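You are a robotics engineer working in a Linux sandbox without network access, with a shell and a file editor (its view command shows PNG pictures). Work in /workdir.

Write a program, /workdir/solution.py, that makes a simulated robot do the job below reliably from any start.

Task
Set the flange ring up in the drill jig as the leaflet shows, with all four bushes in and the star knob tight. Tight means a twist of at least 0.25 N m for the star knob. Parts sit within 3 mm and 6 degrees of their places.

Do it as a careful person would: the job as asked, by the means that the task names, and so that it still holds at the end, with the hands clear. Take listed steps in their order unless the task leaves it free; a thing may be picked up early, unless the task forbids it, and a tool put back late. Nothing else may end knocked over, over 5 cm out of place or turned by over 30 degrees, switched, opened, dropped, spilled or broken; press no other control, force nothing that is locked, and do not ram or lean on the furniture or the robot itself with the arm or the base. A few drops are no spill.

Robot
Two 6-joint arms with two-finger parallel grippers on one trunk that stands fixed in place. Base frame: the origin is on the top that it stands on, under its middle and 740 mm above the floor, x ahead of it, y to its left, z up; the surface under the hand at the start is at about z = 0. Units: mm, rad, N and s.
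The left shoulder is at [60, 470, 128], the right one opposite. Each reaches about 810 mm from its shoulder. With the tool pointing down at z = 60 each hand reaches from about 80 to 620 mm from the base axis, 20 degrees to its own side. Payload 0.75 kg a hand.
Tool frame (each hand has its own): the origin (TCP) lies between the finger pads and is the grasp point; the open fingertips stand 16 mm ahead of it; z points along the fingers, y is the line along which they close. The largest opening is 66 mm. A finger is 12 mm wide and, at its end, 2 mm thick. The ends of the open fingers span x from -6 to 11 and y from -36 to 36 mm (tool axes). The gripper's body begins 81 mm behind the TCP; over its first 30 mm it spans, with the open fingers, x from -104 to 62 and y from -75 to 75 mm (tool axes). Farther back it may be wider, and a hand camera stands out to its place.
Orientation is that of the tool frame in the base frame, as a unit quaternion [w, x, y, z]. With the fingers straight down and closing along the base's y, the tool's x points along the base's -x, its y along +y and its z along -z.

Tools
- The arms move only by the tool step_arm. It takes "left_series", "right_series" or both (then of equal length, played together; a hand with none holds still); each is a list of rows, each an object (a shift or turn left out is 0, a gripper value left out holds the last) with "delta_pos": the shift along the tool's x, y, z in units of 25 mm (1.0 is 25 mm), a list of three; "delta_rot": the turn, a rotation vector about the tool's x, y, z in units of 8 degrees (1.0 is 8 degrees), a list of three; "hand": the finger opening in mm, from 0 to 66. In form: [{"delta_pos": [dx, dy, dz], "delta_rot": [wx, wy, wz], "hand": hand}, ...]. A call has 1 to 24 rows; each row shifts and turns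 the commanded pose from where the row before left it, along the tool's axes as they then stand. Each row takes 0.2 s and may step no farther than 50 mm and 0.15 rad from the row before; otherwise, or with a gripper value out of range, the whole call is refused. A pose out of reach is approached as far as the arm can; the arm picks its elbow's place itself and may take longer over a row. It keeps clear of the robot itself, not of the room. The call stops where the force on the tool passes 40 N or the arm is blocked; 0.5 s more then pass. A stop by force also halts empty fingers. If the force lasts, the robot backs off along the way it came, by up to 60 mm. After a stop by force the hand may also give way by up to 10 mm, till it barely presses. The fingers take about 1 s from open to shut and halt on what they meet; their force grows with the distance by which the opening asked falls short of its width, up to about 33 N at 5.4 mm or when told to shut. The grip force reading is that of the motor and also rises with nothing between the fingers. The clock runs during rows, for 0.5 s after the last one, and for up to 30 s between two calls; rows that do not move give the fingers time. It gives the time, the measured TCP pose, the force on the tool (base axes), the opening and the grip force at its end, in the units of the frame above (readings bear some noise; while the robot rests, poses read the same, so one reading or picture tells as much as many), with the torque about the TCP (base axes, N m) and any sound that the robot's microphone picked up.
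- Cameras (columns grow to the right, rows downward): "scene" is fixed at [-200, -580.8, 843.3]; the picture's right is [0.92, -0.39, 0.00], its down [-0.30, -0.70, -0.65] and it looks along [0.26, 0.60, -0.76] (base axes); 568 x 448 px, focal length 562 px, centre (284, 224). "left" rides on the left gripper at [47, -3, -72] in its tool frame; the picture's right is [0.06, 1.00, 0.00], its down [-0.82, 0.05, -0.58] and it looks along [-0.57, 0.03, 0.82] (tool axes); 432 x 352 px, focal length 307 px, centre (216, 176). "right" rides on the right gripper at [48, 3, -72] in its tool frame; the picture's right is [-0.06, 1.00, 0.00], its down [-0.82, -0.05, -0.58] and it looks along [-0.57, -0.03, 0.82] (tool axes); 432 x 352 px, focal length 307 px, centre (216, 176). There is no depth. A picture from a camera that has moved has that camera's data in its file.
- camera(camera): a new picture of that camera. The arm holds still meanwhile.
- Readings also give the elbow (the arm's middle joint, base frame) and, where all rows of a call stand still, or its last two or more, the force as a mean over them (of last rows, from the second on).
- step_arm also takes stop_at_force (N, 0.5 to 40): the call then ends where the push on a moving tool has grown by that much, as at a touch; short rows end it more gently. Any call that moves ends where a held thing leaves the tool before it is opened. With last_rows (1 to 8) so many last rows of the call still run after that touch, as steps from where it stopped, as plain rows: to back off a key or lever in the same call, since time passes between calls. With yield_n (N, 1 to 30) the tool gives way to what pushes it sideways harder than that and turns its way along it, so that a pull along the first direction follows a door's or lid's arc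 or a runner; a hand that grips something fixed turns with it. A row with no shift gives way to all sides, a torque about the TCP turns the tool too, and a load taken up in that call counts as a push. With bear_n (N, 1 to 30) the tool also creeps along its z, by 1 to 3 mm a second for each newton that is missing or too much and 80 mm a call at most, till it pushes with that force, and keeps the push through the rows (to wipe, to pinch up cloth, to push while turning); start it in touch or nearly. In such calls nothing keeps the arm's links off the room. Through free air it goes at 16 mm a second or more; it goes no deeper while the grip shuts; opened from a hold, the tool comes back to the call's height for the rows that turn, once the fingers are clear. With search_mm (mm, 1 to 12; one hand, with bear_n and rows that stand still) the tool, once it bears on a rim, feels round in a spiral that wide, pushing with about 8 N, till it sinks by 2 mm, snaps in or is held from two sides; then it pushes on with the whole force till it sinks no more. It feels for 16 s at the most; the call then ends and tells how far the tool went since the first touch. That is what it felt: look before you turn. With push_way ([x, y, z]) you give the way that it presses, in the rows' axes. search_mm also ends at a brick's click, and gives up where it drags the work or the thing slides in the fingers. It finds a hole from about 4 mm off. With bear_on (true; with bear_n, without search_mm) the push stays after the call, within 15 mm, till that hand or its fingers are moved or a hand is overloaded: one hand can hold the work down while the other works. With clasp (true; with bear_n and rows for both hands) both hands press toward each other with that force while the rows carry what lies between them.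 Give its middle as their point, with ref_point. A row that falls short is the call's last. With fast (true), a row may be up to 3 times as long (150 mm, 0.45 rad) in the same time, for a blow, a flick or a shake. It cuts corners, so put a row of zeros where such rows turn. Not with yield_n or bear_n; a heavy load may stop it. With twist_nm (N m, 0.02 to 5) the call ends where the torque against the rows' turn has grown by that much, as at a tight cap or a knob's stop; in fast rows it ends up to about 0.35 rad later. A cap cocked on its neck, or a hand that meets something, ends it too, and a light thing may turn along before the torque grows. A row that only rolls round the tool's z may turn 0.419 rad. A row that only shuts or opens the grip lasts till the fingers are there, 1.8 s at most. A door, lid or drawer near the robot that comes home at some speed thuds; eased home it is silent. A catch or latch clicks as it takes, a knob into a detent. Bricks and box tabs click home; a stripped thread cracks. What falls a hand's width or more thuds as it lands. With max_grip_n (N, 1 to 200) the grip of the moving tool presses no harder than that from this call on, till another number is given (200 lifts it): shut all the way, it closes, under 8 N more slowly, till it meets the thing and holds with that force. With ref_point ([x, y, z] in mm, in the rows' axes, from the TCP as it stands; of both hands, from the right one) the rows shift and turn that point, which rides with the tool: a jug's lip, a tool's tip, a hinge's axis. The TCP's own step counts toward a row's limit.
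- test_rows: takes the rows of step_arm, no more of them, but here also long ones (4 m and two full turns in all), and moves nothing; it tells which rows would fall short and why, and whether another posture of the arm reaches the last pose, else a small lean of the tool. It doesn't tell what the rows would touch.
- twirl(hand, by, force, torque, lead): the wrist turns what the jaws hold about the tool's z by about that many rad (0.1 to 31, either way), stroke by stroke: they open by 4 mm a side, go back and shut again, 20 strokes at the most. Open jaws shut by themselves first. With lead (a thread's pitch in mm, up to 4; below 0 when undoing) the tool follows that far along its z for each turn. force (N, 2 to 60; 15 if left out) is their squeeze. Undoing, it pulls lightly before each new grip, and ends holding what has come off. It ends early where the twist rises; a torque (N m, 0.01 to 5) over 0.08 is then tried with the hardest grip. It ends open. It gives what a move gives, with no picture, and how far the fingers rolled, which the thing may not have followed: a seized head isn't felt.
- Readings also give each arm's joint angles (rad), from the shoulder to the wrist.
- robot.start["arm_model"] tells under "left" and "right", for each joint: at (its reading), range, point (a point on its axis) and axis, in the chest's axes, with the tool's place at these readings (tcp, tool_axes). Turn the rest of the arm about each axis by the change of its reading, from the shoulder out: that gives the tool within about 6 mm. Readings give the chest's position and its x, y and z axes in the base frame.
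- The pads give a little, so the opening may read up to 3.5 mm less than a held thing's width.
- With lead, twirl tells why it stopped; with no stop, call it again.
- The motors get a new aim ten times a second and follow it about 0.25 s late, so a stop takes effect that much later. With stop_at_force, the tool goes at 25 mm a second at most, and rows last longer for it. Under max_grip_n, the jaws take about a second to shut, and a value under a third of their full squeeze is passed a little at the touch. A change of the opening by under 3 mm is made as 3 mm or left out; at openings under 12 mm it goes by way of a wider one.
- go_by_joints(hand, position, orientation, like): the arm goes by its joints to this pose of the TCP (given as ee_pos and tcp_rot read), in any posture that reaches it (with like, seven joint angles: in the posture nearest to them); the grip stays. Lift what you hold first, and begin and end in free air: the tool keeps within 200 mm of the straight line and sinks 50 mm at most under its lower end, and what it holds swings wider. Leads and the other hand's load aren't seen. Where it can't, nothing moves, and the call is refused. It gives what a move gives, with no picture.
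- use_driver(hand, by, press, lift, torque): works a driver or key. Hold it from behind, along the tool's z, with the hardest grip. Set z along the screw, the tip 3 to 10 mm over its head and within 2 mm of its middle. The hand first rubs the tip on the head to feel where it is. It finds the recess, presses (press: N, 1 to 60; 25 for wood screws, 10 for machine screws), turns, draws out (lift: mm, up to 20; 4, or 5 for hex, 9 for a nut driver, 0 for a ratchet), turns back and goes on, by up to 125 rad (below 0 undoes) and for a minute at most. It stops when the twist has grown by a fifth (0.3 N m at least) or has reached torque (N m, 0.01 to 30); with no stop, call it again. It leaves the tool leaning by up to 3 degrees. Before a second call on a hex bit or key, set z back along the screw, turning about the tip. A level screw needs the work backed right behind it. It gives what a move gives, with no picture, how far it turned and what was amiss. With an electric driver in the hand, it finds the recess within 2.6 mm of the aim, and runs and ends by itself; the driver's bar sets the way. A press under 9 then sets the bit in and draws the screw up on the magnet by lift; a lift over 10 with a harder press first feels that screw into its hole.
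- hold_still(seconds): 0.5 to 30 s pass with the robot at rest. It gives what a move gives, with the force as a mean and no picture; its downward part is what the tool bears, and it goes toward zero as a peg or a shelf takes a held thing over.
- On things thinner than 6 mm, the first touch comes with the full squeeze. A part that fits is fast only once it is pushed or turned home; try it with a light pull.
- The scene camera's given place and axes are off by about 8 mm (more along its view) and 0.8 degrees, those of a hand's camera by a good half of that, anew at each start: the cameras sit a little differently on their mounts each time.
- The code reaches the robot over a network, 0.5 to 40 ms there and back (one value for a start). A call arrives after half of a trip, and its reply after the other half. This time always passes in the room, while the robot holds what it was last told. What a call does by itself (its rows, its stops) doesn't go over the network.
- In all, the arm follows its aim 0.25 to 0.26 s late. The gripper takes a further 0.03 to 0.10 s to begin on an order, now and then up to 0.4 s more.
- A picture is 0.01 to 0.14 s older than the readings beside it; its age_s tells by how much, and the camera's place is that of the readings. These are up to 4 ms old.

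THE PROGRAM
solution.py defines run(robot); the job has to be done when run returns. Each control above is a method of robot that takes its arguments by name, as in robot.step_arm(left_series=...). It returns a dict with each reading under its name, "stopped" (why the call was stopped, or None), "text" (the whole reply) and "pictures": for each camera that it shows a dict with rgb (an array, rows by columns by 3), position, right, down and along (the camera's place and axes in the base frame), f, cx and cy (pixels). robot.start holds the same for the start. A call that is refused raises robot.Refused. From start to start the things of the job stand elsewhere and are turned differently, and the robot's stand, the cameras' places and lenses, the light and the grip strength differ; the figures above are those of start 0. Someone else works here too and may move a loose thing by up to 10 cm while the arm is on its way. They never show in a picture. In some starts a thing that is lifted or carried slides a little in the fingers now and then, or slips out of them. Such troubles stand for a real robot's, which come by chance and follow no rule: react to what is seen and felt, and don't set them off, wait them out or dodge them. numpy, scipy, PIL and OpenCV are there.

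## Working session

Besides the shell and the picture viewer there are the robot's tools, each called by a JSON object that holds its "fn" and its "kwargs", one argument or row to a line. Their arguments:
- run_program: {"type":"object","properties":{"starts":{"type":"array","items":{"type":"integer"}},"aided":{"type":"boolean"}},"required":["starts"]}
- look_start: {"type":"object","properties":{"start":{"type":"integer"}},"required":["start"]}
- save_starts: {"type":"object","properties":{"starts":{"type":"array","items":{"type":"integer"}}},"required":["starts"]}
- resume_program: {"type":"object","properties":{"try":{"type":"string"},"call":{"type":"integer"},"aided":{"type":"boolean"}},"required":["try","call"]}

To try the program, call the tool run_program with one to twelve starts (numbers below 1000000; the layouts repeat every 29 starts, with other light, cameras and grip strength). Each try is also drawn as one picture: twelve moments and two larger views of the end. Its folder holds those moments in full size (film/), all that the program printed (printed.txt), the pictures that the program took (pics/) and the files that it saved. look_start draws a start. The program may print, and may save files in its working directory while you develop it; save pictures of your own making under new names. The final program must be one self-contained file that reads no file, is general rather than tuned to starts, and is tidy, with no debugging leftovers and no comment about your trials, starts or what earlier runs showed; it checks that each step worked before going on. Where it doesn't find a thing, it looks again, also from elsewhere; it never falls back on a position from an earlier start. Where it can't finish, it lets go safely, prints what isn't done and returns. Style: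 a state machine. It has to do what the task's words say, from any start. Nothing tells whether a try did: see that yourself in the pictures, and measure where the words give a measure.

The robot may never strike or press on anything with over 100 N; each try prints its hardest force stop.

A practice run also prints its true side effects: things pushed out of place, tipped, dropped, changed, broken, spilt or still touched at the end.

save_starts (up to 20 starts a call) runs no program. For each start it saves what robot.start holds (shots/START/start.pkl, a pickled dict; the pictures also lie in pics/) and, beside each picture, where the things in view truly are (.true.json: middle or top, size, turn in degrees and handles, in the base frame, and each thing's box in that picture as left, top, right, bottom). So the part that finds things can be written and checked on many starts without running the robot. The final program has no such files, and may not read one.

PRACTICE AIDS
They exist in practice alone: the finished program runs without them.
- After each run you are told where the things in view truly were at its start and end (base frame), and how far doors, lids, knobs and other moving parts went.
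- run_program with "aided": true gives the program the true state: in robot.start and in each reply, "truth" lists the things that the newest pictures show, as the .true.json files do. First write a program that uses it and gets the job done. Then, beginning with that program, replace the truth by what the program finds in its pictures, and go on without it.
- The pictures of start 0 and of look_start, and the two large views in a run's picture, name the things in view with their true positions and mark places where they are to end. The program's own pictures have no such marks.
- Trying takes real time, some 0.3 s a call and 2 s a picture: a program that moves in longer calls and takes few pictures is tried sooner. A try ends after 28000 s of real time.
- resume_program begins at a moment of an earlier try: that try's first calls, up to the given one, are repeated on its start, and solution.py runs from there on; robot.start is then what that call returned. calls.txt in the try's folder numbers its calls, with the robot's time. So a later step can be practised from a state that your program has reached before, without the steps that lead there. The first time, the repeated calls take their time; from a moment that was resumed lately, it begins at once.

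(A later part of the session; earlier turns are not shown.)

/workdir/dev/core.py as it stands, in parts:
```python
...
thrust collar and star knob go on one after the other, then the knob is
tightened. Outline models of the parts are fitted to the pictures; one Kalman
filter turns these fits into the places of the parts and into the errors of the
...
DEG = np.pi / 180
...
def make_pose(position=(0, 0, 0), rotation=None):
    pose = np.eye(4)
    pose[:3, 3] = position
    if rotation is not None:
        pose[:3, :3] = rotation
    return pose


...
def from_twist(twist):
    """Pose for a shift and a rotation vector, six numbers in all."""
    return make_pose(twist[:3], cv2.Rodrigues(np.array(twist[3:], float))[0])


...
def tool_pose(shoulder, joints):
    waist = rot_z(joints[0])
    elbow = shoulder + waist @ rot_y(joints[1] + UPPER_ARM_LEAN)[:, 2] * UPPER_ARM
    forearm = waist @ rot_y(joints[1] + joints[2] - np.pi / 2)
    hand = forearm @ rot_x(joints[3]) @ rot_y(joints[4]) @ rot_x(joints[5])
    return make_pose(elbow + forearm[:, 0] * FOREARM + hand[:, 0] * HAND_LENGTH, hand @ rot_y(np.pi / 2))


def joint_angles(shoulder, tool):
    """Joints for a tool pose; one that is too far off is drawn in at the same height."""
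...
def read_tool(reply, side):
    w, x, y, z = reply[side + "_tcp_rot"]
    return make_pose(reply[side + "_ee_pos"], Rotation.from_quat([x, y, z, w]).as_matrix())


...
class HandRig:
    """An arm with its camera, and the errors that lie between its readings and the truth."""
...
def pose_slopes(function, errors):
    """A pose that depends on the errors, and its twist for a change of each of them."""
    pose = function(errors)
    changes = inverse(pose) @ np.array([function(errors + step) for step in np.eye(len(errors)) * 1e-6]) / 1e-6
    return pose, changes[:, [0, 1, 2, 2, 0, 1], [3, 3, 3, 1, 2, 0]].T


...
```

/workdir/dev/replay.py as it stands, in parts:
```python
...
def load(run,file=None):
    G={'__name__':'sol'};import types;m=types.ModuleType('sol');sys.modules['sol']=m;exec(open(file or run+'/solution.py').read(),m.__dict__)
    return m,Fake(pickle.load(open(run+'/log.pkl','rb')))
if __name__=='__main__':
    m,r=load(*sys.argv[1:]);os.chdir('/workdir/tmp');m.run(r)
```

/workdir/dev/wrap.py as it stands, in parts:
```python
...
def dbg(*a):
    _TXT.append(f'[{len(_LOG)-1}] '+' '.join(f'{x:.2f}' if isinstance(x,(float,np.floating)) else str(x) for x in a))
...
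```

{"fn": "run_program", "kwargs": {
  "starts": [0,24,15,7,13,3,16,25],
  "aided": true
}}

```text
start 0: the program ran to its end; ended at 889 s after 384 calls; force stops 0; side effects: none; picture: runs/010_start0/film.png
truly, at the start (base frame, mm): jig base middle [155.0, 47.0, 47.0], turned -90.0 degrees; rest button middle [52.0, 333.0, 17.0], turned -103.0 degrees; rest button middle [41.0, 286.0, 17.0], turned -103.0 degrees; rest button middle [31.0, 240.0, 17.0], turned -103.0 degrees; centring boss middle [164.0, 194.0, 25.0], turned -85.0 degrees; flange ring middle [262.0, 366.0, 8.0], turned -90.0 degrees; bush plate middle [279.0, -181.0, 14.0], turned -74.0 degrees; drill bush middle [78.0, -167.0, 18.0], turned -92.0 degrees; drill bush middle [76.0, -215.0, 18.0], turned -92.0 degrees; drill bush middle [74.0, -263.0, 18.0], turned -92.0 degrees; drill bush middle [73.0, -311.0, 18.0], turned -92.0 degrees; thrust collar middle [169.0, -130.0, 6.0], turned -64.0 degrees; star knob middle [148.0, -248.0, 14.0], turned -79.0 degrees; leaflet middle [485.0, 124.0, 133.0], turned -91.0 degrees; bush stand middle [75.0, -239.0, 8.0], turned -92.0 degrees; button stand middle [41.0, 286.0, 8.0], turned -103.0 degrees
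truly, at the end (base frame, mm): jig base middle [161.0, 48.0, 47.0], turned -56.0 degrees; centring boss middle [153.0, 58.0, 41.0], turned -62.0 degrees; flange ring middle [153.0, 59.0, 36.0], turned -86.0 degrees; bush plate middle [162.0, 45.0, 58.0], turned -56.0 degrees; drill bush middle [145.0, 19.0, 57.0], turned -101.0 degrees; drill bush middle [113.0, 66.0, 57.0], turned -47.0 degrees; drill bush middle [192.0, 51.0, 57.0], turned -22.0 degrees; thrust collar middle [153.0, 58.0, 78.0], turned -9.0 degrees; star knob middle [153.0, 58.0, 98.0], turned 113.0 degrees; bush stand middle [75.0, -238.0, 8.0], turned -92.0 degrees; button stand middle [41.0, 288.0, 8.0], turned -103.0 degrees; leaflet middle [485.0, 124.0, 133.0], turned -91.0 degrees
calls 385 pics 112 real 1870

start 24: the program ran to its end; ended at 348 s after 191 calls; force stops 0; side effects: none; picture: runs/010_start24/film.png
truly, at the start (base frame, mm): jig base middle [145.0, 3.0, 47.0], turned 90.0 degrees; rest button middle [308.0, -213.0, 17.0], turned 106.0 degrees; rest button middle [295.0, -167.0, 17.0], turned 106.0 degrees; rest button middle [282.0, -121.0, 17.0], turned 106.0 degrees; centring boss middle [142.0, -172.0, 25.0], turned 81.0 degrees; flange ring middle [-2.0, -280.0, 8.0], turned 81.0 degrees; bush plate middle [40.0, 189.0, 14.0], turned 134.0 degrees; drill bush middle [257.0, 77.0, 18.0], turned 68.0 degrees; drill bush middle [275.0, 122.0, 18.0], turned 68.0 degrees; drill bush middle [293.0, 166.0, 18.0], turned 68.0 degrees; drill bush middle [311.0, 211.0, 18.0], turned 68.0 degrees; thrust collar middle [190.0, 149.0, 6.0], turned 74.0 degrees; star knob middle [69.0, 338.0, 14.0], turned 85.0 degrees; button stand middle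 [295.0, -167.0, 8.0], turned 106.0 degrees
truly, at the end (base frame, mm): jig base middle [145.0, 3.0, 47.0], turned 90.0 degrees; rest button middle [103.0, -10.0, 17.0], turned 46.0 degrees; centring boss middle [145.0, -10.0, 41.0], turned 80.0 degrees; flange ring middle [145.0, -11.0, 36.0], turned 157.0 degrees; bush plate middle [41.0, 191.0, 14.0], turned 133.0 degrees; drill bush middle [257.0, 77.0, 18.0], turned 68.0 degrees; drill bush middle [275.0, 122.0, 18.0], turned 68.0 degrees; drill bush middle [293.0, 166.0, 18.0], turned 68.0 degrees; drill bush middle [311.0, 211.0, 18.0], turned 68.0 degrees; thrust collar middle [190.0, 149.0, 6.0], turned 74.0 degrees; star knob middle [69.0, 338.0, 14.0], turned 85.0 degrees; button stand middle [295.0, -167.0, 8.0], turned 105.0 degrees; bush stand middle [284.0, 144.0, 8.0], turned 68.0 degrees
DROP bush plate 59 179 ([41.0, 191.0, 14.0], 0)
calls 192 pics 58 real 717

start 15: the program ran to its end; ended at 522 s after 320 calls; force stops 0; side effects: none; picture: runs/010_start15/film.png
truly, at the start (base frame, mm): jig base middle [155.0, 47.0, 47.0], turned -90.0 degrees; rest button middle [115.0, 174.0, 17.0], turned -65.0 degrees; centring boss middle [218.0, 239.0, 25.0], turned -92.0 degrees; flange ring middle [242.0, 363.0, 8.0], turned -63.0 degrees; bush plate middle [243.0, -139.0, 14.0], turned -75.0 degrees; drill bush middle [-4.0, -95.0, 18.0], turned -79.0 degrees; drill bush middle [5.0, -142.0, 18.0], turned -79.0 degrees; drill bush middle [15.0, -189.0, 18.0], turned -79.0 degrees; drill bush middle [24.0, -236.0, 18.0], turned -79.0 degrees; thrust collar middle [110.0, -132.0, 6.0], turned -115.0 degrees; star knob middle [104.0, -284.0, 14.0], turned -57.0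 degrees; leaflet middle [464.0, -29.0, 133.0], turned -98.0 degrees; button stand middle [95.0, 218.0, 8.0], turned -65.0 degrees; bush stand middle [10.0, -165.0, 8.0], turned -79.0 degrees
truly, at the end (base frame, mm): jig base middle [155.0, 47.0, 47.0], turned -90.0 degrees; centring boss middle [155.0, 60.0, 41.0], turned -112.0 degrees; flange ring middle [155.0, 61.0, 36.0], turned -54.0 degrees; bush plate middle [155.0, 44.0, 58.0], turned -90.0 degrees; drill bush middle [-7.0, -90.0, 18.0], turned -78.0 degrees; thrust collar middle [110.0, -132.0, 6.0], turned -115.0 degrees; star knob middle [104.0, -284.0, 14.0], turned -57.0 degrees; bush stand middle [8.0, -161.0, 8.0], turned -78.0 degrees; button stand middle [94.0, 219.0, 8.0], turned -65.0 degrees
Not done: drill bush 4, thrust collar, star knob
calls 321 pics 89 real 1121

start 7: the program ran to its end; ended at 796 s after 314 calls; force stops 0; side effects: none; picture: runs/010_start7/film.png
truly, at the start (base frame, mm): jig base middle [145.0, -47.0, 47.0], turned 90.0 degrees; rest button middle [217.0, -297.0, 17.0], turned 76.0 degrees; rest button middle [229.0, -250.0, 17.0], turned 76.0 degrees; rest button middle [240.0, -204.0, 17.0], turned 76.0 degrees; centring boss middle [-4.0, -102.0, 25.0], turned 92.0 degrees; flange ring middle [8.0, -305.0, 8.0], turned 98.0 degrees; bush plate middle [29.0, 172.0, 14.0], turned 117.0 degrees; drill bush middle [295.0, -1.0, 18.0], turned 99.0 degrees; drill bush middle [287.0, 46.0, 18.0], turned 99.0 degrees; drill bush middle [279.0, 94.0, 18.0], turned 99.0 degrees; drill bush middle [271.0, 141.0, 18.0], turned 99.0 degrees; thrust collar middle [202.0, 92.0, 6.0], turned 56.0 degrees; star knob middle [225.0, 275.0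, 14.0], turned 126.0 degrees; bush stand middle [283.0, 70.0, 8.0], turned 99.0 degrees; button stand middle [229.0, -250.0, 8.0], turned 76.0 degrees
truly, at the end (base frame, mm): jig base middle [139.0, -40.0, 47.0], turned 94.0 degrees; bush plate middle [139.0, -37.0, 58.0], turned 95.0 degrees; drill bush middle [110.0, -27.0, 57.0], turned 104.0 degrees; drill bush middle [115.0, -83.0, 57.0], turned 58.0 degrees; drill bush middle [171.0, -78.0, 57.0], turned 85.0 degrees; drill bush middle [167.0, -22.0, 58.0], turned 16.0 degrees; thrust collar middle [140.0, -53.0, 78.0], turned 20.0 degrees; star knob middle [140.0, -53.0, 99.0], turned 125.0 degrees; button stand middle [229.0, -250.0, 8.0], turned 76.0 degrees; bush stand middle [282.0, 70.0, 8.0], turned 100.0 degrees
calls 315 pics 97 real 1822

start 13: the program ran to its end; ended at 283 s after 193 calls; force stops 0; side effects: jig button is still touched; picture: runs/010_start13/film.png
truly, at the start (base frame, mm): jig base middle [145.0, 3.0, 47.0], turned 90.0 degrees; rest button middle [206.0, -257.0, 17.0], turned 70.0 degrees; rest button middle [222.0, -212.0, 17.0], turned 70.0 degrees; rest button middle [238.0, -167.0, 17.0], turned 70.0 degrees; centring boss middle [43.0, -143.0, 25.0], turned 65.0 degrees; flange ring middle [35.0, -297.0, 8.0], turned 105.0 degrees; bush plate middle [21.0, 189.0, 14.0], turned 108.0 degrees; drill bush middle [225.0, 195.0, 18.0], turned 90.0 degrees; drill bush middle [225.0, 243.0, 18.0], turned 90.0 degrees; drill bush middle [226.0, 291.0, 18.0], turned 90.0 degrees; drill bush middle [226.0, 339.0, 18.0], turned 90.0 degrees; thrust collar middle [293.0, 109.0, 6.0], turned 101.0 degrees; star knob middle [91.0, 339.0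, 14.0], turned 55.0 degrees; bush stand middle [225.0, 267.0, 8.0], turned 90.0 degrees; button stand middle [222.0, -212.0, 8.0], turned 70.0 degrees
truly, at the end (base frame, mm): jig base middle [136.0, -92.0, 47.0], turned 89.0 degrees; rest button middle [94.0, -104.0, 17.0], turned 10.0 degrees; rest button middle [157.0, -142.0, 17.0], turned 120.0 degrees; rest button middle [159.0, -50.0, 41.0], turned 100.0 degrees; centring boss middle [43.0, -143.0, 25.0], turned 65.0 degrees; flange ring middle [35.0, -297.0, 8.0], turned 105.0 degrees; bush plate middle [21.0, 189.0, 14.0], turned 108.0 degrees; drill bush middle [225.0, 195.0, 18.0], turned 90.0 degrees; drill bush middle [225.0, 243.0, 18.0], turned 90.0 degrees; drill bush middle [226.0, 291.0, 18.0], turned 90.0 degrees; drill bush middle [226.0, 339.0, 18.0], turned 90.0 degrees; thrust collar middle [293.0, 109.0, 6.0], turned 101.0 degrees; star knob middle [91.0, 339.0, 14.0], turned 55.0 degrees; button stand middle [222.0, -212.0, 8.0], turned 71.0 degrees; bush stand middle [225.0, 267.0, 8.0], turned 90.0 degrees; leaflet middle [-185.0, 116.0, 133.0], turned 93.0 degrees
Not done: rest button 3, centring boss, flange ring, bush plate, drill bush 1, drill bush 2, drill bush 3, drill bush 4, thrust collar, star knob
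calls 194 pics 60 real 651

start 3: the program ran to its end; ended at 293 s after 199 calls; force stops 0; side effects: jig button is still touched; picture: runs/010_start3/film.png
truly, at the start (base frame, mm): jig base middle [155.0, 47.0, 47.0], turned -90.0 degrees; rest button middle [-17.0, 225.0, 17.0], turned -65.0 degrees; rest button middle [3.0, 182.0, 17.0], turned -65.0 degrees; rest button middle [24.0, 139.0, 17.0], turned -65.0 degrees; centring boss middle [154.0, 233.0, 25.0], turned -67.0 degrees; flange ring middle [280.0, 229.0, 8.0], turned -91.0 degrees; bush plate middle [264.0, -162.0, 14.0], turned -60.0 degrees; drill bush middle [18.0, -107.0, 18.0], turned -97.0 degrees; drill bush middle [12.0, -154.0, 18.0], turned -97.0 degrees; drill bush middle [7.0, -202.0, 18.0], turned -97.0 degrees; drill bush middle [1.0, -250.0, 18.0], turned -97.0 degrees; thrust collar middle [269.0, -29.0, 6.0], turned -112.0 degrees; star knob middle [138.0, -191.0, 14.0], turned -114.0 degrees; bush stand middle [10.0, -178.0, 8.0], turned -97.0 degrees; leaflet middle [494.0, 144.0, 133.0], turned -88.0 degrees
truly, at the end (base frame, mm): jig base middle [146.0, 116.0, 47.0], turned -89.0 degrees; rest button middle [127.0, 71.0, 38.0], turned -45.0 degrees; flange ring middle [280.0, 229.0, 8.0], turned -91.0 degrees; bush plate middle [264.0, -162.0, 14.0], turned -60.0 degrees; drill bush middle [18.0, -107.0, 18.0], turned -97.0 degrees; drill bush middle [12.0, -154.0, 18.0], turned -97.0 degrees; drill bush middle [7.0, -202.0, 18.0], turned -97.0 degrees; drill bush middle [1.0, -250.0, 18.0], turned -97.0 degrees; thrust collar middle [269.0, -29.0, 6.0], turned -112.0 degrees; star knob middle [138.0, -191.0, 14.0], turned -114.0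 degrees; button stand middle [3.0, 183.0, 8.0], turned -64.0 degrees; bush stand middle [10.0, -178.0, 8.0], turned -97.0 degrees; leaflet middle [494.0, 144.0, 133.0], turned -88.0 degrees
Not done: rest button 3, centring boss, flange ring, bush plate, drill bush 1, drill bush 2, drill bush 3, drill bush 4, thrust collar, star knob
calls 200 pics 60 real 674

start 16: the program ran to its end; ended at 614 s after 312 calls; force stops 0; side effects: none; picture: runs/010_start16/film.png
truly, at the start (base frame, mm): jig base middle [155.0, -53.0, 47.0], turned -90.0 degrees; rest button middle [107.0, 173.0, 17.0], turned -76.0 degrees; rest button middle [119.0, 126.0, 17.0], turned -76.0 degrees; rest button middle [131.0, 80.0, 17.0], turned -76.0 degrees; centring boss middle [273.0, 35.0, 25.0], turned -127.0 degrees; flange ring middle [275.0, 251.0, 8.0], turned -55.0 degrees; bush plate middle [246.0, -266.0, 14.0], turned -100.0 degrees; drill bush middle [-5.0, -175.0, 18.0], turned -91.0 degrees; drill bush middle [-6.0, -223.0, 18.0], turned -91.0 degrees; drill bush middle [-7.0, -271.0, 18.0], turned -91.0 degrees; drill bush middle [-7.0, -319.0, 18.0], turned -91.0 degrees; thrust collar middle [84.0, -220.0, 6.0], turned -50.0 degrees; star knob middle [116.0, -303.0, 14.0], turned -62.0 degrees; leaflet middle [445.0, -173.0, 133.0], turned -92.0 degrees
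truly, at the end (base frame, mm): jig base middle [155.0, -53.0, 47.0], turned -90.0 degrees; centring boss middle [155.0, -40.0, 41.0], turned -137.0 degrees; flange ring middle [155.0, -40.0, 36.0], turned -56.0 degrees; bush plate middle [155.0, -56.0, 58.0], turned -89.0 degrees; drill bush middle [127.0, -68.0, 57.0], turned -149.0 degrees; drill bush middle [126.0, -12.0, 57.0], turned -99.0 degrees; drill bush middle [183.0, -68.0, 57.0], turned -81.0 degrees; thrust collar middle [155.0, -40.0, 78.0], turned -51.0 degrees; star knob middle [155.0, -40.0, 102.0], turned -19.0 degrees; leaflet middle [445.0, -173.0, 133.0], turned -92.0 degrees; button stand middle [119.0, 126.0, 8.0], turned -76.0 degrees; bush stand middle [-6.0, -246.0, 8.0], turned -91.0 degrees
calls 313 pics 94 real 1258

start 25: the program ran to its end; ended at 811 s after 307 calls; force stops 0; side effects: none; picture: runs/010_start25/film.png
truly, at the start (base frame, mm): jig base middle [155.0, 47.0, 47.0], turned -90.0 degrees; rest button middle [53.0, 257.0, 17.0], turned -123.0 degrees; rest button middle [26.0, 216.0, 17.0], turned -123.0 degrees; rest button middle [0.0, 176.0, 17.0], turned -123.0 degrees; centring boss middle [304.0, 220.0, 25.0], turned -75.0 degrees; flange ring middle [231.0, 378.0, 8.0], turned -115.0 degrees; bush plate middle [256.0, -146.0, 14.0], turned -67.0 degrees; drill bush middle [37.0, -88.0, 18.0], turned -106.0 degrees; drill bush middle [23.0, -134.0, 18.0], turned -106.0 degrees; drill bush middle [10.0, -180.0, 18.0], turned -106.0 degrees; drill bush middle [-4.0, -226.0, 18.0], turned -106.0 degrees; thrust collar middle [115.0, -177.0, 6.0], turned -73.0 degrees; star knob middle [112.0, -281.0, 14.0], turned -122.0 degrees
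truly, at the end (base frame, mm): jig base middle [155.0, 46.0, 47.0], turned -90.0 degrees; centring boss middle [155.0, 59.0, 41.0], turned -98.0 degrees; flange ring middle [155.0, 59.0, 36.0], turned 73.0 degrees; bush plate middle [155.0, 43.0, 58.0], turned -90.0 degrees; drill bush middle [127.0, 31.0, 57.0], turned -31.0 degrees; drill bush middle [127.0, 87.0, 58.0], turned -80.0 degrees; drill bush middle [191.0, 112.0, 29.0], turned 84.0 degrees; drill bush middle [183.0, 31.0, 57.0], turned -79.0 degrees; star knob middle [155.0, 59.0, 101.0], turned -159.0 degrees; button stand middle [26.0, 217.0, 8.0], turned -123.0 degrees; bush stand middle [17.0, -158.0, 8.0], turned -106.0 degrees
calls 308 pics 94 real 1984
```

```bash
cd /workdir; cat > dev/sum.sh <<'E'
#!/bin/bash
# short account of a batch: dev/sum.sh NNN
for d in /workdir/runs/$1_start*; do echo "## ${d##*/}"; grep -E "RETRY|TEXT|REFUSED|DROP|NOTE|verify False|Error" $d/dbg.txt | sed -E 's/  +/ /g; s/the twist at the wrist rose to the torque asked for/TORQUE/g; s/fingers rolled/rolled/; s/; the commanded pose is now the measured one//' | cut -c1-${2:-150} | head -${3:-14}; done
E
chmod +x dev/sum.sh; dev/sum.sh 010 170 11
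```

```text
## 010_start0
[83] TEXT step_arm None left hand out of reach, approached as far as the arm can: row 22 (row 22: the arm would meet the robot's body; short by 4.0 mm and 0.0 rad)
[83] RETRY rest button 3 recover
[86] TEXT step_arm None left hand out of reach, approached as far as the arm can: row 12 (row 12: the arm would meet the robot's body; short by 7.0 mm and 0.0 rad)
[86] RETRY rest button 3 recover
[89] TEXT step_arm None left hand out of reach, approached as far as the arm can: row 12 (row 12: the arm would meet the robot's body; short by 8.0 mm and 0.0 rad)
[89] RETRY rest button 3 recover
[251] RETRY drill bush 3 align
[261] RETRY drill bush 3 align
[271] RETRY drill bush 3 align
[279] RETRY drill bush 3 align
[289] RETRY drill bush 3 align
## 010_start13
[101] RETRY rest button 3 align
[110] RETRY rest button 3 align
[120] RETRY rest button 3 align
[130] RETRY rest button 3 align
[140] RETRY rest button 3 align
[148] RETRY rest button 3 align
[158] RETRY rest button 3 align
[168] RETRY rest button 3 align
[178] RETRY rest button 3 align
[185] RETRY rest button 3 align
[193] RETRY rest button 3 align
## 010_start15
[109] RETRY centring boss search
[232] RETRY drill bush 2 align
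[242] RETRY drill bush 2 align
[249] RETRY drill bush 2 align
[277] RETRY drill bush 3 align
[290] TEXT step_arm None right hand out of reach, approached as far as the arm can: row 8 (row 8: the arm would meet the robot's body; short by 16.0 mm and 0.0 rad)
[290] RETRY drill bush 4 recover
[293] TEXT step_arm None right hand out of reach, approached as far as the arm can: row 9 (row 9: the arm would meet the robot's body; short by 15.0 mm and 0.017 rad)
[293] RETRY drill bush 4 recover
[296] TEXT step_arm None right hand out of reach, approached as far as the arm can: row 9 (row 9: the arm would meet the robot's body; short by 10.0 mm and 0.0 rad)
[296] RETRY drill bush 4 recover
## 010_start16
[303] TEXT twirl None rolled: 15.184 strokes: 6
[304] TEXT twirl the grip shut on nothing rolled: 3.142 strokes: 2 stopped: the grip shut on nothing
[305] TEXT twirl the jaws are shut, and hold nothing rolled: 0.0 strokes: 0 stopped: the jaws are shut, and hold nothing
[306] TEXT twirl the jaws are shut, and hold nothing rolled: 0.0 strokes: 0 stopped: the jaws are shut, and hold nothing
## 010_start24
[102] RETRY rest button 3 align
[141] RETRY flange ring search
[179] TEXT step_arm stopped in row 7 (left hand): the held thing left the tool stopped in row 7 (left hand): the held thing left the tool; the commanded pose is now the m
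[179] RETRY bush plate recover
[179] DROP bush plate [ 58.7 178.64 51.66]
## 010_start25
[298] TEXT twirl None rolled: 3.805 strokes: 5
[299] TEXT twirl None rolled: 3.089 strokes: 5
[300] TEXT twirl None rolled: 6.65 strokes: 4
[301] TEXT twirl None rolled: 5.76 strokes: 3
## 010_start3
[100] RETRY rest button 3 align
[110] RETRY rest button 3 align
[120] RETRY rest button 3 align
[129] RETRY rest button 3 align
[138] RETRY rest button 3 align
[148] RETRY rest button 3 align
[158] RETRY rest button 3 align
[168] RETRY rest button 3 align
[179] RETRY rest button 3 align
[189] RETRY rest button 3 align
[199] RETRY rest button 3 align
## 010_start7
[227] RETRY drill bush 3 align
[305] TEXT twirl None rolled: 7.592 strokes: 5
[306] TEXT twirl the force on the tool changed by as much as was asked stopped: the force on the tool changed by as much as was asked; the commanded pose is now the measu
[307] TEXT twirl None rolled: 12.217 strokes: 5
[308] TEXT twirl None rolled: 7.365 strokes: 5
```

```bash
cd /workdir && cat > dev/seg.sh <<'E'
#!/bin/bash
# dev/seg.sh run from to [exclude regex]
awk -v a=$2 -v b=$3 '{n=substr($1,2)+0} n>=a&&n<=b' /workdir/runs/$1/dbg.txt | grep -vE "${4:-XXXX}" | sed -E 's/  +/ /g; s/\[ /[/g; s/ \]/]/g; s/\. / /g; s/\.\]/]/g; s/,//g' | cut -c1-${5:-150}
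E
chmod +x dev/seg.sh; dev/seg.sh 010_start13 90 104 "M |button [12]"; echo;  dev/seg.sh 010_start15 226 233 "M |m "; echo; dev/seg.sh 010_start0 245 252 "M |m "
```

```text
[90] fingers 0 14.50 28.70
[91] mv [234 -168 56] miss [-0.7 0.4 0.5] [0.1 -0.1 -0.4] F [-0.2 0.2 -3.1] gap 14.50
[91] == carry | rest button 3 right t 178.80 tries 0
[92] m rest button 3 True s 1.00 q 0.86 sh 0.51 c 1.00 [-0.1 0.4 -0.5] [-0 -0.1 -0]
[92] turn cost 10.35 yaw 89.95
[94] mv [162 25 47] miss [0.8 0.2 -0.2] [-0.2 0.3 0] F [-0.5 0.9 1.0] gap 14.50
[94] == align | rest button 3 right t 185.30 tries 0
[95] m jig base True s 0.88 q 0.57 sh 0.28 c 0.63 [0.1 -0.2 -0.5] [0 0 0]
[95] m rest button 3 True s 1.00 q 0.75 sh 0.51 c 1.00 [0 -0 -0.1] [0.1 -0.2 0]
[96] mv [162 25 40] miss [-0.2 -0.1 -2.6] [-0.2 0.1 0.1] F [2.1 5.7 -1.2] gap 14.50
[97] m jig base True s 0.97 q 0.63 sh 0.20 c 0.54 [0.4 -0.3 -0] [-0 0 -0]
[97] m rest button 3 True s 1.00 q 0.86 sh 0.56 c 1.00 [-0 0 0.1] [-0 -0.1 0]
[98] mv [162 25 32] miss [-0.3 0.1 -0.1] [0 0.1 -0.2] F [0.4 1.2 1.5] gap 14.50
[99] m jig base True s 0.96 q 0.68 sh 0.18 c 0.54 [-0 0.1 0.1] [0 -0 0]
[99] m rest button 3 True s 1.00 q 0.85 sh 0.56 c 1.00 [-0 0 0.1] [0 -0 0]
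[99] == insert | rest button 3 right t 187.90 tries 0
[100] mv [162 25 20] miss [0.2 -0.4 4.6] [0.2 0 -0] F [-0.1 -3.1 11.9] gap 14.50
[101] mv [162 25 39] miss [-0.1 -0.7 1.3] [0 0.1 -0.3] F [-0.6 0.1 -1.7] gap 14.50
[101] RETRY rest button 3 align
[101] == align | rest button 3 right t 191.40 tries 1
[102] m jig base True s 0.91 q 0.57 sh 0.22 c 0.57 [0 -0.1 -0.1] [-0.2 0 0]
[102] m rest button 3 True s 1.00 q 0.86 sh 0.56 c 1.00 [-0 0 -0] [0.1 0.2 0]
[103] mv [162 25 39] miss [0.6 -1.7 -2.2] [-0.2 0.1 -0.2] F [-0.1 -2.5 0.5] gap 14.50
[104] m jig base True s 0.95 q 0.62 sh 0.20 c 0.55 [-0.1 -0 -0.2] [0 0 -0]
[104] m rest button 3 True s 1.00 q 0.85 sh 0.56 c 1.00 [-0 0 -0] [0.1 0.1 -0]

[226] mv [183 92 81] miss [0.2 -1.9 -9.1] [-0.9 0.3 0] F [1.9 7.5 0.4] gap 16.40
[228] mv [183 92 72] miss [-0.1 -0.4 3.7] [-0 0.1 0.2] F [2.9 9.5 1.5] gap 16.40
[230] mv [183 92 76] miss [-0.1 0.4 0.7] [0.2 -0.1 0] F [-0.5 -4.4 -1.7] gap 16.40
[230] == insert | drill bush 2 right t 399.80 tries 0
[231] mv [183 92 61] miss [-0.3 0.2 5.9] [0.2 0 0] F [0.5 3.9 0.1] gap 16.40
[232] mv [183 92 80] miss [-0.3 1.1 -2.2] [0.1 0.1 0.2] F [-2.0 -7.8 -2.0] gap 16.40
[232] RETRY drill bush 2 align
[232] == align | drill bush 2 right t 403.60 tries 1

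[245] mv [125 89 73] miss [-0.9 -0 -0.1] [-0.1 0 0] F [1.4 9.7 0.7] gap 16.50
[247] mv [125 89 73] miss [-0.5 0.8 -0.1] [0.3 0.1 0] F [-0.3 -3.6 -1.1] gap 16.50
[248] mv [125 89 73] miss [0.3 -0.8 -0.5] [-0.2 -0.1 0] F [0.3 2.2 0.2] gap 16.50
[249] mv [125 89 73] miss [0.3 1.2 -0.9] [0.3 -0 -0.1] F [0.3 2.7 -0.3] gap 16.50
[249] == insert | drill bush 3 right t 428.30 tries 0
[250] mv [125 89 62] miss [0.3 -0.5 5.1] [-0 0 0] F [2.2 7.2 1.9] gap 16.50
[251] mv [125 89 81] miss [1.2 -1.6 -1.7] [-0.1 -0 -0.1] F [-1.7 -7.1 -2.2] gap 16.50
[251] RETRY drill bush 3 align
[251] == align | drill bush 3 right t 431.50 tries 1
```

```bash
cd /workdir && cat > dev/pics.py <<'E'
# montage of logged pictures: pics.py run cols scale idx...
import sys,pickle,numpy as np,cv2
def montage(ims,cols,scale,out='/workdir/tmp/a.png'):
    T=[]
    for n,im,flip in ims:
        im=np.ascontiguousarray(im[::-1,::-1] if flip else im).astype(np.uint8);im=cv2.resize(im,(int(432*scale),int(352*scale)),interpolation=cv2.INTER_AREA if scale<1 else cv2.INTER_CUBIC)
        cv2.putText(im,str(n),(2,12),0,.42,(255,255,0));T.append(im)
    while len(T)%cols: T.append(T[0]*0)
    cv2.imwrite(out,np.vstack([np.hstack(T[i:i+cols]) for i in range(0,len(T),cols)])[...,::-1])
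if __name__=='__main__':
    ims=[]
    for a in sys.argv[3:]:
        if '_' in a: L=pickle.load(open(f'/workdir/runs/{a}/log.pkl','rb'));r=a.split('start')[1];continue
        i=int(a)
        while L[i][0]!='camera': i+=1
        (c,p),=L[i][2]['pictures'].items();ims.append((f'{r}:{i}',np.asarray(p['rgb']),c!='scene'))
    montage(ims,int(sys.argv[1]),float(sys.argv[2]))
E
python3 dev/pics.py 4 0.7 010_start13 95 99 102 112 010_start3 98 102 010_start25 296 302; python3 - <<'E'
import pickle
L=pickle.load(open('runs/010_start13/log.pkl','rb'))
for i in range(99,125):
    e=L[i];print(i,e[0][:4],[t['centre'][:2] for t in e[2].get('truth',[]) if t['name']=='jig base'],e[2].get('right_ee_pos',''),e[2].get('right_wrist_force',''),e[2].get('right_torque','')) if e[0]!='camera' else 0
E
```

```text
100 step [[145.0, 3.0]] [165.2, 26.9, 38.4] [-0.1, -3.1, 11.9] [-0.46, 0.02, -0.05]
101 step [[145.0, 3.0]] [164.6, 26.7, 54.0] [-0.6, 0.1, -1.7] [0.08, 0.0, 0.01]
103 step [[145.0, 3.0]] [165.3, 25.7, 50.5] [-0.1, -2.5, 0.5] [0.1, 0.0, 0.0]
105 step [[145.0, 3.0]] [165.6, 27.6, 46.3] [0.2, -0.5, 1.4] [-0.05, 0.03, 0.02]
107 step [[145.0, 3.0]] [165.0, 26.3, 46.1] [0.3, -0.4, -1.4] [0.04, -0.05, 0.03]
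108 step [[145.0, 3.0]] [164.6, 27.2, 46.8] [0.0, -1.6, -0.4] [0.0, 0.02, -0.02]
109 step [[145.0, 3.0]] [164.9, 29.7, 39.9] [-0.1, -3.1, 14.1] [-0.19, 0.08, 0.03]
110 step [[145.0, 3.0]] [164.4, 28.4, 52.8] [1.1, 0.9, -2.3] [0.06, -0.01, 0.01]
112 step [[145.0, 3.0]] [164.3, 28.2, 51.5] [1.1, 5.5, -0.8] [-0.08, 0.04, -0.01]
114 step [[145.0, 3.0]] [164.3, 27.4, 44.7] [-0.1, 0.7, 3.0] [-0.17, 0.03, 0.01]
116 step [[145.0, 3.0]] [164.2, 27.5, 44.6] [-0.7, 1.1, -1.2] [0.0, -0.01, -0.08]
117 step [[145.0, 3.0]] [164.3, 27.4, 44.7] [0.0, 0.8, -0.3] [0.01, 0.01, -0.01]
118 step [[145.0, 3.0]] [164.4, 27.4, 44.8] [0.3, 2.5, -1.6] [-0.11, 0.03, -0.09]
119 step [[145.0, 3.0]] [165.1, 28.4, 38.9] [-1.4, -1.9, 11.6] [-0.46, 0.02, -0.04]
120 step [[145.0, 3.0]] [164.9, 27.9, 52.6] [0.1, 0.4, -1.7] [0.06, -0.04, 0.02]
122 step [[145.0, 3.0]] [165.2, 26.8, 52.1] [1.2, 6.0, 0.2] [-0.13, 0.02, -0.01]
124 step [[145.0, 3.0]] [165.7, 30.0, 50.1] [0.1, 4.2, 7.7] [-0.47, 0.18, -0.06]
```

View /workdir/tmp/a.png

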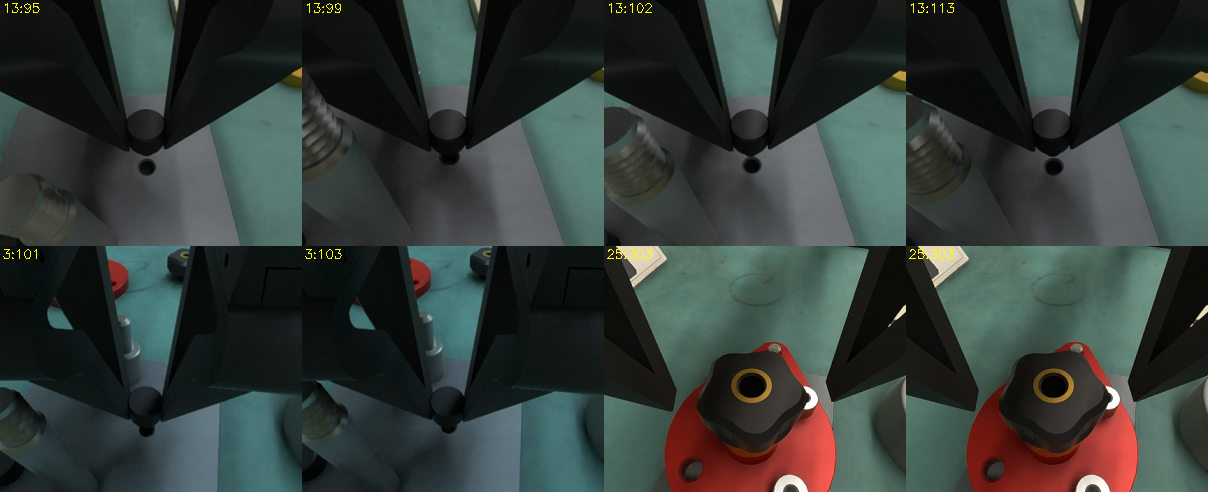

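```bash
cd /workdir/dev && export OMP_NUM_THREADS=1 && cat > k2.py <<'E'
from core import *
import pickle,glob,sys
np.set_printoptions(precision=2,suppress=True,linewidth=200)
def calls(run):
    L=pickle.load(open(run+'/log.pkl','rb'));H={h:HandRig(h,L[0][2]) for h in('left','right')};aim={h:None for h in H};q={h:H[h].joints for h in H};out={h:[] for h in H}
    for i,(n,k,r) in enumerate(L[1:],1):
        if n=='camera' or isinstance(r,str): continue
        h=k.get('hand') or ('left' if 'left_series' in k else 'right');sh=H[h].shoulder;q1=joint_angles(sh,read_tool(r,h))
        if n=='go_by_joints': w,x,y,z=k['orientation'];aim[h]=make_pose(k['position'],Rotation.from_quat([x,y,z,w]).as_matrix())
        elif n!='step_arm' or r['stopped'] or 'out of reach' in r['text']: aim[h]=None
        elif aim[h] is not None:
            C=[joint_angles(sh,aim[h])]
            for row in k[h+'_series']: aim[h]=aim[h]@from_twist(np.r_[np.array(row['delta_pos'])*25,np.array(row['delta_rot'])*8*DEG]);C.append(joint_angles(sh,aim[h]))
            out[h].append(dict(i=i,q0=q[h],q1=q1,C=np.array(C),F=np.array(r[h+'_wrist_force']),T=np.array(r[h+'_torque']),gap=r[h+'_finger_gap'],gf=r[h+'_gripper_force'],sh=sh))
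        q[h]=q1
    return out
if __name__=='__main__':
  D={(r,h):v for r in sorted(glob.glob('../runs/010_*')) for h,v in calls(r).items()}
  pickle.dump(D,open('../tmp/k2.pkl','wb'))
  for key,v in D.items():
    if len(v)<60: continue
    X=[];Y=[]
    for c in v:
        p,J=pose_slopes(lambda q:tool_pose(c['sh'],q),c['q1']);R=p[:3,:3]
        Y.append(J.T@np.r_[R.T@c['F']/1000,R.T@c['T']]);X.append(c['q1']-c['C'][-1])
    X=np.array(X);Y=np.array(Y)
    print(key[0][-7:],key[1],' | '.join(f"{np.polyfit(X[:,j],Y[:,j],1)[0]:.0f} r{np.corrcoef(X[:,j],Y[:,j])[0,1]:.2f} {np.percentile(Y[:,j],15):.2f}..{np.percentile(Y[:,j],85):.2f}" for j in range(6)))
E
python3 k2.py; cd ..; dev/seg.sh 010_start25 288 303 "M |m [^s]"; dev/seg.sh 010_start16 299 308 "M |m [^s]"; grep -h verify runs/010_start25/dbg.txt | grep -v == | sed 's/  */ /g'
```

```text
_start0 left 22 r0.31 -0.21..0.26 | 48 r0.45 -0.68..0.68 | 101 r0.69 -1.09..1.07 | 25 r0.45 -0.15..0.12 | 11 r0.16 -0.25..0.43 | 0 r0.06 -0.02..0.02
_start0 right 19 r0.18 -0.24..0.22 | 7 r0.12 -0.60..0.97 | 80 r0.68 -1.37..1.28 | 3 r0.06 -0.10..0.10 | -36 r-0.29 -1.11..0.74 | -0 r-0.05 -0.02..0.02
start13 right 59 r0.49 -0.21..0.37 | 87 r0.66 -2.22..0.71 | 180 r0.77 -3.60..0.52 | 17 r0.38 -0.07..0.30 | 54 r0.57 -1.30..0.37 | 8 r0.67 -0.01..0.15
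start15 left 8 r0.10 -0.21..0.21 | 34 r0.44 -0.39..0.79 | 84 r0.61 -0.78..0.95 | 10 r0.23 -0.12..0.10 | 19 r0.26 -0.38..0.46 | 1 r0.17 -0.02..0.03
start15 right 16 r0.15 -0.33..0.23 | 18 r0.24 -0.72..1.10 | 52 r0.51 -1.47..1.10 | 1 r0.03 -0.13..0.11 | -34 r-0.34 -0.98..0.60 | 1 r0.13 -0.02..0.02
start16 left 61 r0.47 -0.31..0.24 | 41 r0.44 -0.98..0.86 | 81 r0.60 -1.26..1.03 | 15 r0.26 -0.13..0.11 | -9 r-0.09 -0.75..0.54 | -0 r-0.02 -0.03..0.02
start16 right 7 r0.12 -0.28..0.11 | 38 r0.45 -0.71..0.60 | 82 r0.70 -1.00..0.81 | -0 r-0.01 -0.11..0.08 | 4 r0.05 -0.25..0.17 | -1 r-0.09 -0.02..0.03
start24 right 8 r0.13 -0.16..0.26 | 41 r0.44 -0.62..1.06 | 104 r0.70 -1.00..1.06 | 10 r0.36 -0.09..0.12 | 7 r0.09 -0.45..0.49 | 1 r0.18 -0.03..0.02
start25 left 18 r0.30 -0.16..0.18 | 34 r0.39 -0.65..0.60 | 91 r0.68 -0.82..0.75 | -6 r-0.13 -0.09..0.09 | 24 r0.33 -0.22..0.38 | 2 r0.28 -0.02..0.02
start25 right 4 r0.05 -0.20..0.21 | 25 r0.36 -0.71..0.67 | 66 r0.52 -1.01..0.94 | -0 r-0.01 -0.09..0.10 | -14 r-0.14 -0.61..0.61 | 0 r0.06 -0.02..0.03
_start3 left 32 r0.28 -0.45..0.26 | 120 r0.74 -4.58..0.40 | 192 r0.84 -4.83..0.55 | 22 r0.48 -0.07..0.28 | 40 r0.47 -1.27..0.10 | 11 r0.80 -0.01..0.21
_start7 left 0 r0.00 -0.19..0.22 | 27 r0.31 -1.01..0.94 | 114 r0.68 -1.66..1.09 | 6 r0.15 -0.08..0.10 | 6 r0.04 -0.92..0.54 | 1 r0.20 -0.02..0.02
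_start7 right -3 r-0.03 -0.23..0.24 | 37 r0.42 -0.52..0.76 | 87 r0.63 -0.92..0.84 | 3 r0.10 -0.11..0.11 | 24 r0.35 -0.35..0.42 | 2 r0.26 -0.03..0.02
[288] m star knob True s 0.94 q 0.58 sh 0.86 c 1.00 [-0.2 -0.1 0] [-0.4 -0 -0.2]
[288] turn cost 4.39 yaw 79.73
[290] mv [160 59 125] miss [-1.2 -0.6 1.5] [-0.3 0.2 0.1] F [1.1 7.3 0.4] gap 46.20
[290] == align | star knob right t 492.20 tries 0
[291] m star knob True s 0.93 q 0.58 sh 0.86 c 1.00 [-0 -0 0] [0 0.1 0]
[292] mv [160 59 119] miss [-0.9 -1 0.1] [-0.2 0.1 0.1] F [1.1 7.0 1.0] gap 46.20
[293] m star knob True s 0.93 q 0.59 sh 0.86 c 1.00 [-0 -0 0] [-0 0 0]
[294] mv [160 59 111] miss [-1.2 0.4 -1.9] [-0 -0 0.1] F [0.5 3.2 2.1] gap 46.20
[295] m star knob True s 0.93 q 0.59 sh 0.86 c 1.00 [-0 -0 0] [-0 0 0]
[296] mv [160 59 109] miss [-0.4 -0.2 -0.7] [0.1 0.1 -0] F [0.6 2.7 0.5] gap 46.20
[296] == insert | star knob right t 497.00 tries 0
[297] mv [160 59 102] miss [-0.1 0.5 2.5] [0.4 0 -0] F [-0.4 -4.2 3.9] gap 46.50
[297] == tighten | star knob right t 498.60 tries 0
[298] TEXT twirl None fingers rolled: 3.805 strokes: 5
[299] TEXT twirl None fingers rolled: 3.089 strokes: 5
[300] TEXT twirl None fingers rolled: 6.65 strokes: 4
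[301] TEXT twirl None fingers rolled: 5.76 strokes: 3
[301] == verify | star knob right t 797.50 tries 0
[302] mv [159 62 115] miss [0.4 -0 -3] [-0.3 -0 -0.1] F [-1.1 -4.9 -1.3] gap 65.70
[303] m star knob True s 0.95 q 0.59 sh 1.00 c 1.00 [1.5 -0.1 2.2] [0.1 -0 -14.9]
[303] verify True [1.4 -0.12 1.89] 0.22
[303] == finish | star knob right t 799.40 tries 0
[299] mv [151 -46 110] miss [0.6 0.1 -0.2] [0.1 0 0] F [1.0 1.7 -1.2] gap 46.50
[300] mv [151 -46 110] miss [0.7 0.1 0] [0 -0.2 -0] F [0.2 0.9 0.4] gap 46.50
[301] mv [151 -46 110] miss [0.7 0.1 0] [0 -0.2 -0] F [1.3 1.8 -0.7] gap 46.50
[301] == insert | star knob right t 485.90 tries 0
[302] mv [151 -46 103] miss [0.3 0.7 2] [0.2 -0.3 0] F [0.4 -0.2 11.1] gap 46.50
[302] == tighten | star knob right t 487.40 tries 0
[303] TEXT twirl None fingers rolled: 15.184 strokes: 6
[304] TEXT twirl the grip shut on nothing fingers rolled: 3.142 strokes: 2 stopped: the grip shut on nothing
[305] TEXT twirl the jaws are shut and hold nothing fingers rolled: 0.0 strokes: 0 stopped: the jaws are shut and hold nothing
[306] TEXT twirl the jaws are shut and hold nothing fingers rolled: 0.0 strokes: 0 stopped: the jaws are shut and hold nothing
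[306] == verify | star knob right t 603.90 tries 0
[307] mv [149 -43 161] miss [2 -1.5 -2.7] [-0.5 0.1 -0.3] F [-0.2 -0.1 -2.2] gap 0.00
[308] m star knob True s 0.94 q 0.66 sh 0.89 c 0.91 [-1 -0 0.9] [-0 -0.2 -19]
[308] verify True [-1.04 -0.05 0.49] 0.16
[308] == finish | star knob right t 605.80 tries 0
[59] verify True [ 0.32 0.08 -1.9 ] 5.52
[83] verify True [ 0.01 -0.04 -1.14] 5.52
[104] verify True [-0.2 -0.18 -1.34] 5.50
[124] verify True [ 0.2 -0.04 0.29] 0.23
[146] verify True [0.12 0.24 0.31] 1.32
[168] verify True [ 0.1 -0.23 0.13] 0.45
[192] verify True [-0. -0.18 0.26] 1.44
[216] verify True [ 0.44 -0.18 2. ] 2.24
[237] verify True [-0.08 0.39 -0. ] 0.04
[258] verify True [ 0.09 -0.39 3.25] 1.94
[278] verify True [-0.31 -0.09 0.06] 0.24
[303] verify True [ 1.4 -0.12 1.89] 0.22
```

```bash
cd /workdir && python3 dev/pics.py 4 0.7 010_start25 59 211 216 258 010_start15 109 010_start24 141 010_start0 247 385 2>&1 | tail -1;  python3 dev/pics.py 4 0.7 010_start25 59 211 216 258 010_start15 109 010_start24 141 010_start0 247 380; grep twirl runs/010_start0/dbg.txt | cut -c1-120; dev/seg.sh 010_start25 206 216 "M |m "; dev/seg.sh 010_start15 106 112 "jig|button";  dev/seg.sh 010_start24 138 146 "jig|button|boss"
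```

```text
IndexError: list index out of range
[375]    TEXT twirl None fingers rolled: 8.273 strokes: 5
[376]    TEXT twirl None fingers rolled: 9.076 strokes: 6
[377]    TEXT twirl None fingers rolled: 12.392 strokes: 5
[378]    TEXT twirl the twist at the wrist rose to the torque asked for fingers rolled: 5.271 strokes: 5 stopped: the tw
[207] mv [189 90 74] miss [0 -2 -2.4] [-0.6 0.2 0.3] F [0.1 1.0 0.6] gap 16.80
[209] mv [189 90 72] miss [0.1 -0.6 -1.2] [-0.3 -0.1 -0] F [0.1 -3.7 -1.4] gap 16.80
[210] mv [189 90 70] miss [0.5 0.3 1.8] [0.2 -0.1 0] F [-1.6 -5.0 -2.1] gap 16.80
[211] mv [189 90 72] miss [-1.7 -1.5 0.4] [-0.3 0.3 0] F [-2.1 -4.8 -1.5] gap 16.80
[211] == insert | drill bush 2 right t 368.10 tries 0
[212] mv [189 90 63] miss [0.2 0.1 -2.3] [-0.3 -0 -0] F [-0.2 1.1 2.0] gap 16.80
[213] mv [189 90 58] miss [0 0.1 4] [-0 0 0] F [-1.3 -5.5 -2.5] gap 16.80
[213] == release | drill bush 2 right t 371.20 tries 0
[214] fingers 28 27.90 0.10
[214] == verify | drill bush 2 right t 372.50 tries 0
[215] mv [189 90 107] miss [-2.4 -10.8 4.1] [0.5 -0.2 -0.2] F [1.0 7.4 1.1] gap 27.90
[216] verify True [0.44 -0.18 2] 2.24
[216] == approach | drill bush 3 right t 374.40 tries 0
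[216] hold cost 7.14 yaw 63.04
[106] mv [201 260 126] miss [-0.2 2.2 1] [-0.1 -0.1 0.3] F [2.1 -1.5 0.6] gap 66.00
[107] m centring boss True s 0.97 q 0.67 sh 1.00 c 1.00 [1.2 -0.1 1.3] [0 -0.2 -0.1]
[107] M centring boss True s 0.97 q 0.67 sh 1.00 c 1.00 [1.2 -0.1 1.3] [0 -0.2 -0.1]
[108] mv [218 241 58] miss [-0.7 -0.7 1.3] [-0.3 -0.1 -0.5] F [0.0 -0.5 2.2] gap 41.00
[109] m centring boss False s 0.15 q 0.06 sh 1.00 c 0.00 [-0.1 0.2 -0] [0 0 -0]
[109] M centring boss False s 0.21 q 0.08 sh 0.45 c 0.30 [34.2 6.2 -0] [0 -0 0]
[109] RETRY centring boss search
[109] == search | centring boss left t 207.00 tries 1
[110] mv [170 170 200] miss [-0.6 1.1 -1.3] [0.2 0.1 0.2] F [-0.3 2.6 -2.3] gap 66.00
[138] mv [-20 -317 68] miss [-0.4 -0.5 0.2] [-0.1 0.3 -0.1] F [1.3 -0.8 2.6] gap 66.10
[139] m flange ring False s 0.38 q 0.13 sh 0.85 c 0.22 [6.9 -0.6 -0.5] [0 -0.1 -0]
[139] M flange ring True s 1.00 q 0.75 sh 0.41 c 0.73 [39.3 -3.7 0.3] [0.1 -0.1 0]
[140] mv [7 -299 24] miss [0.6 0.7 -1.2] [0 -0.3 -0.2] F [-0.1 -0.3 2.1] gap 38.90
[141] m flange ring False s 0.29 q 0.11 sh 0.46 c 0.35 [0.6 1 -0.3] [-0 -0 -0]
[141] M flange ring False s 0.45 q 0.24 sh 0.22 c 0.50 [32.4 -10.9 0.3] [0 0 0]
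[141] RETRY flange ring search
[141] == search | flange ring right t 251.50 tries 1
[142] mv [170 -170 200] miss [2.1 0.6 -0.1] [0 -0.3 -0.2] F [-1.3 -2.6 -1.8] gap 66.10
[145] mv [330 -250 220] miss [-1.6 0.5 1.5] [-0.1 -0.1 0.1] F [-3.3 -2.4 -1.3] gap 66.10
[146] found flange ring [101 -280] 0
[146] == approach | flange ring right t 264.00 tries 1
[146] hold cost 3.98 yaw 70.00
```

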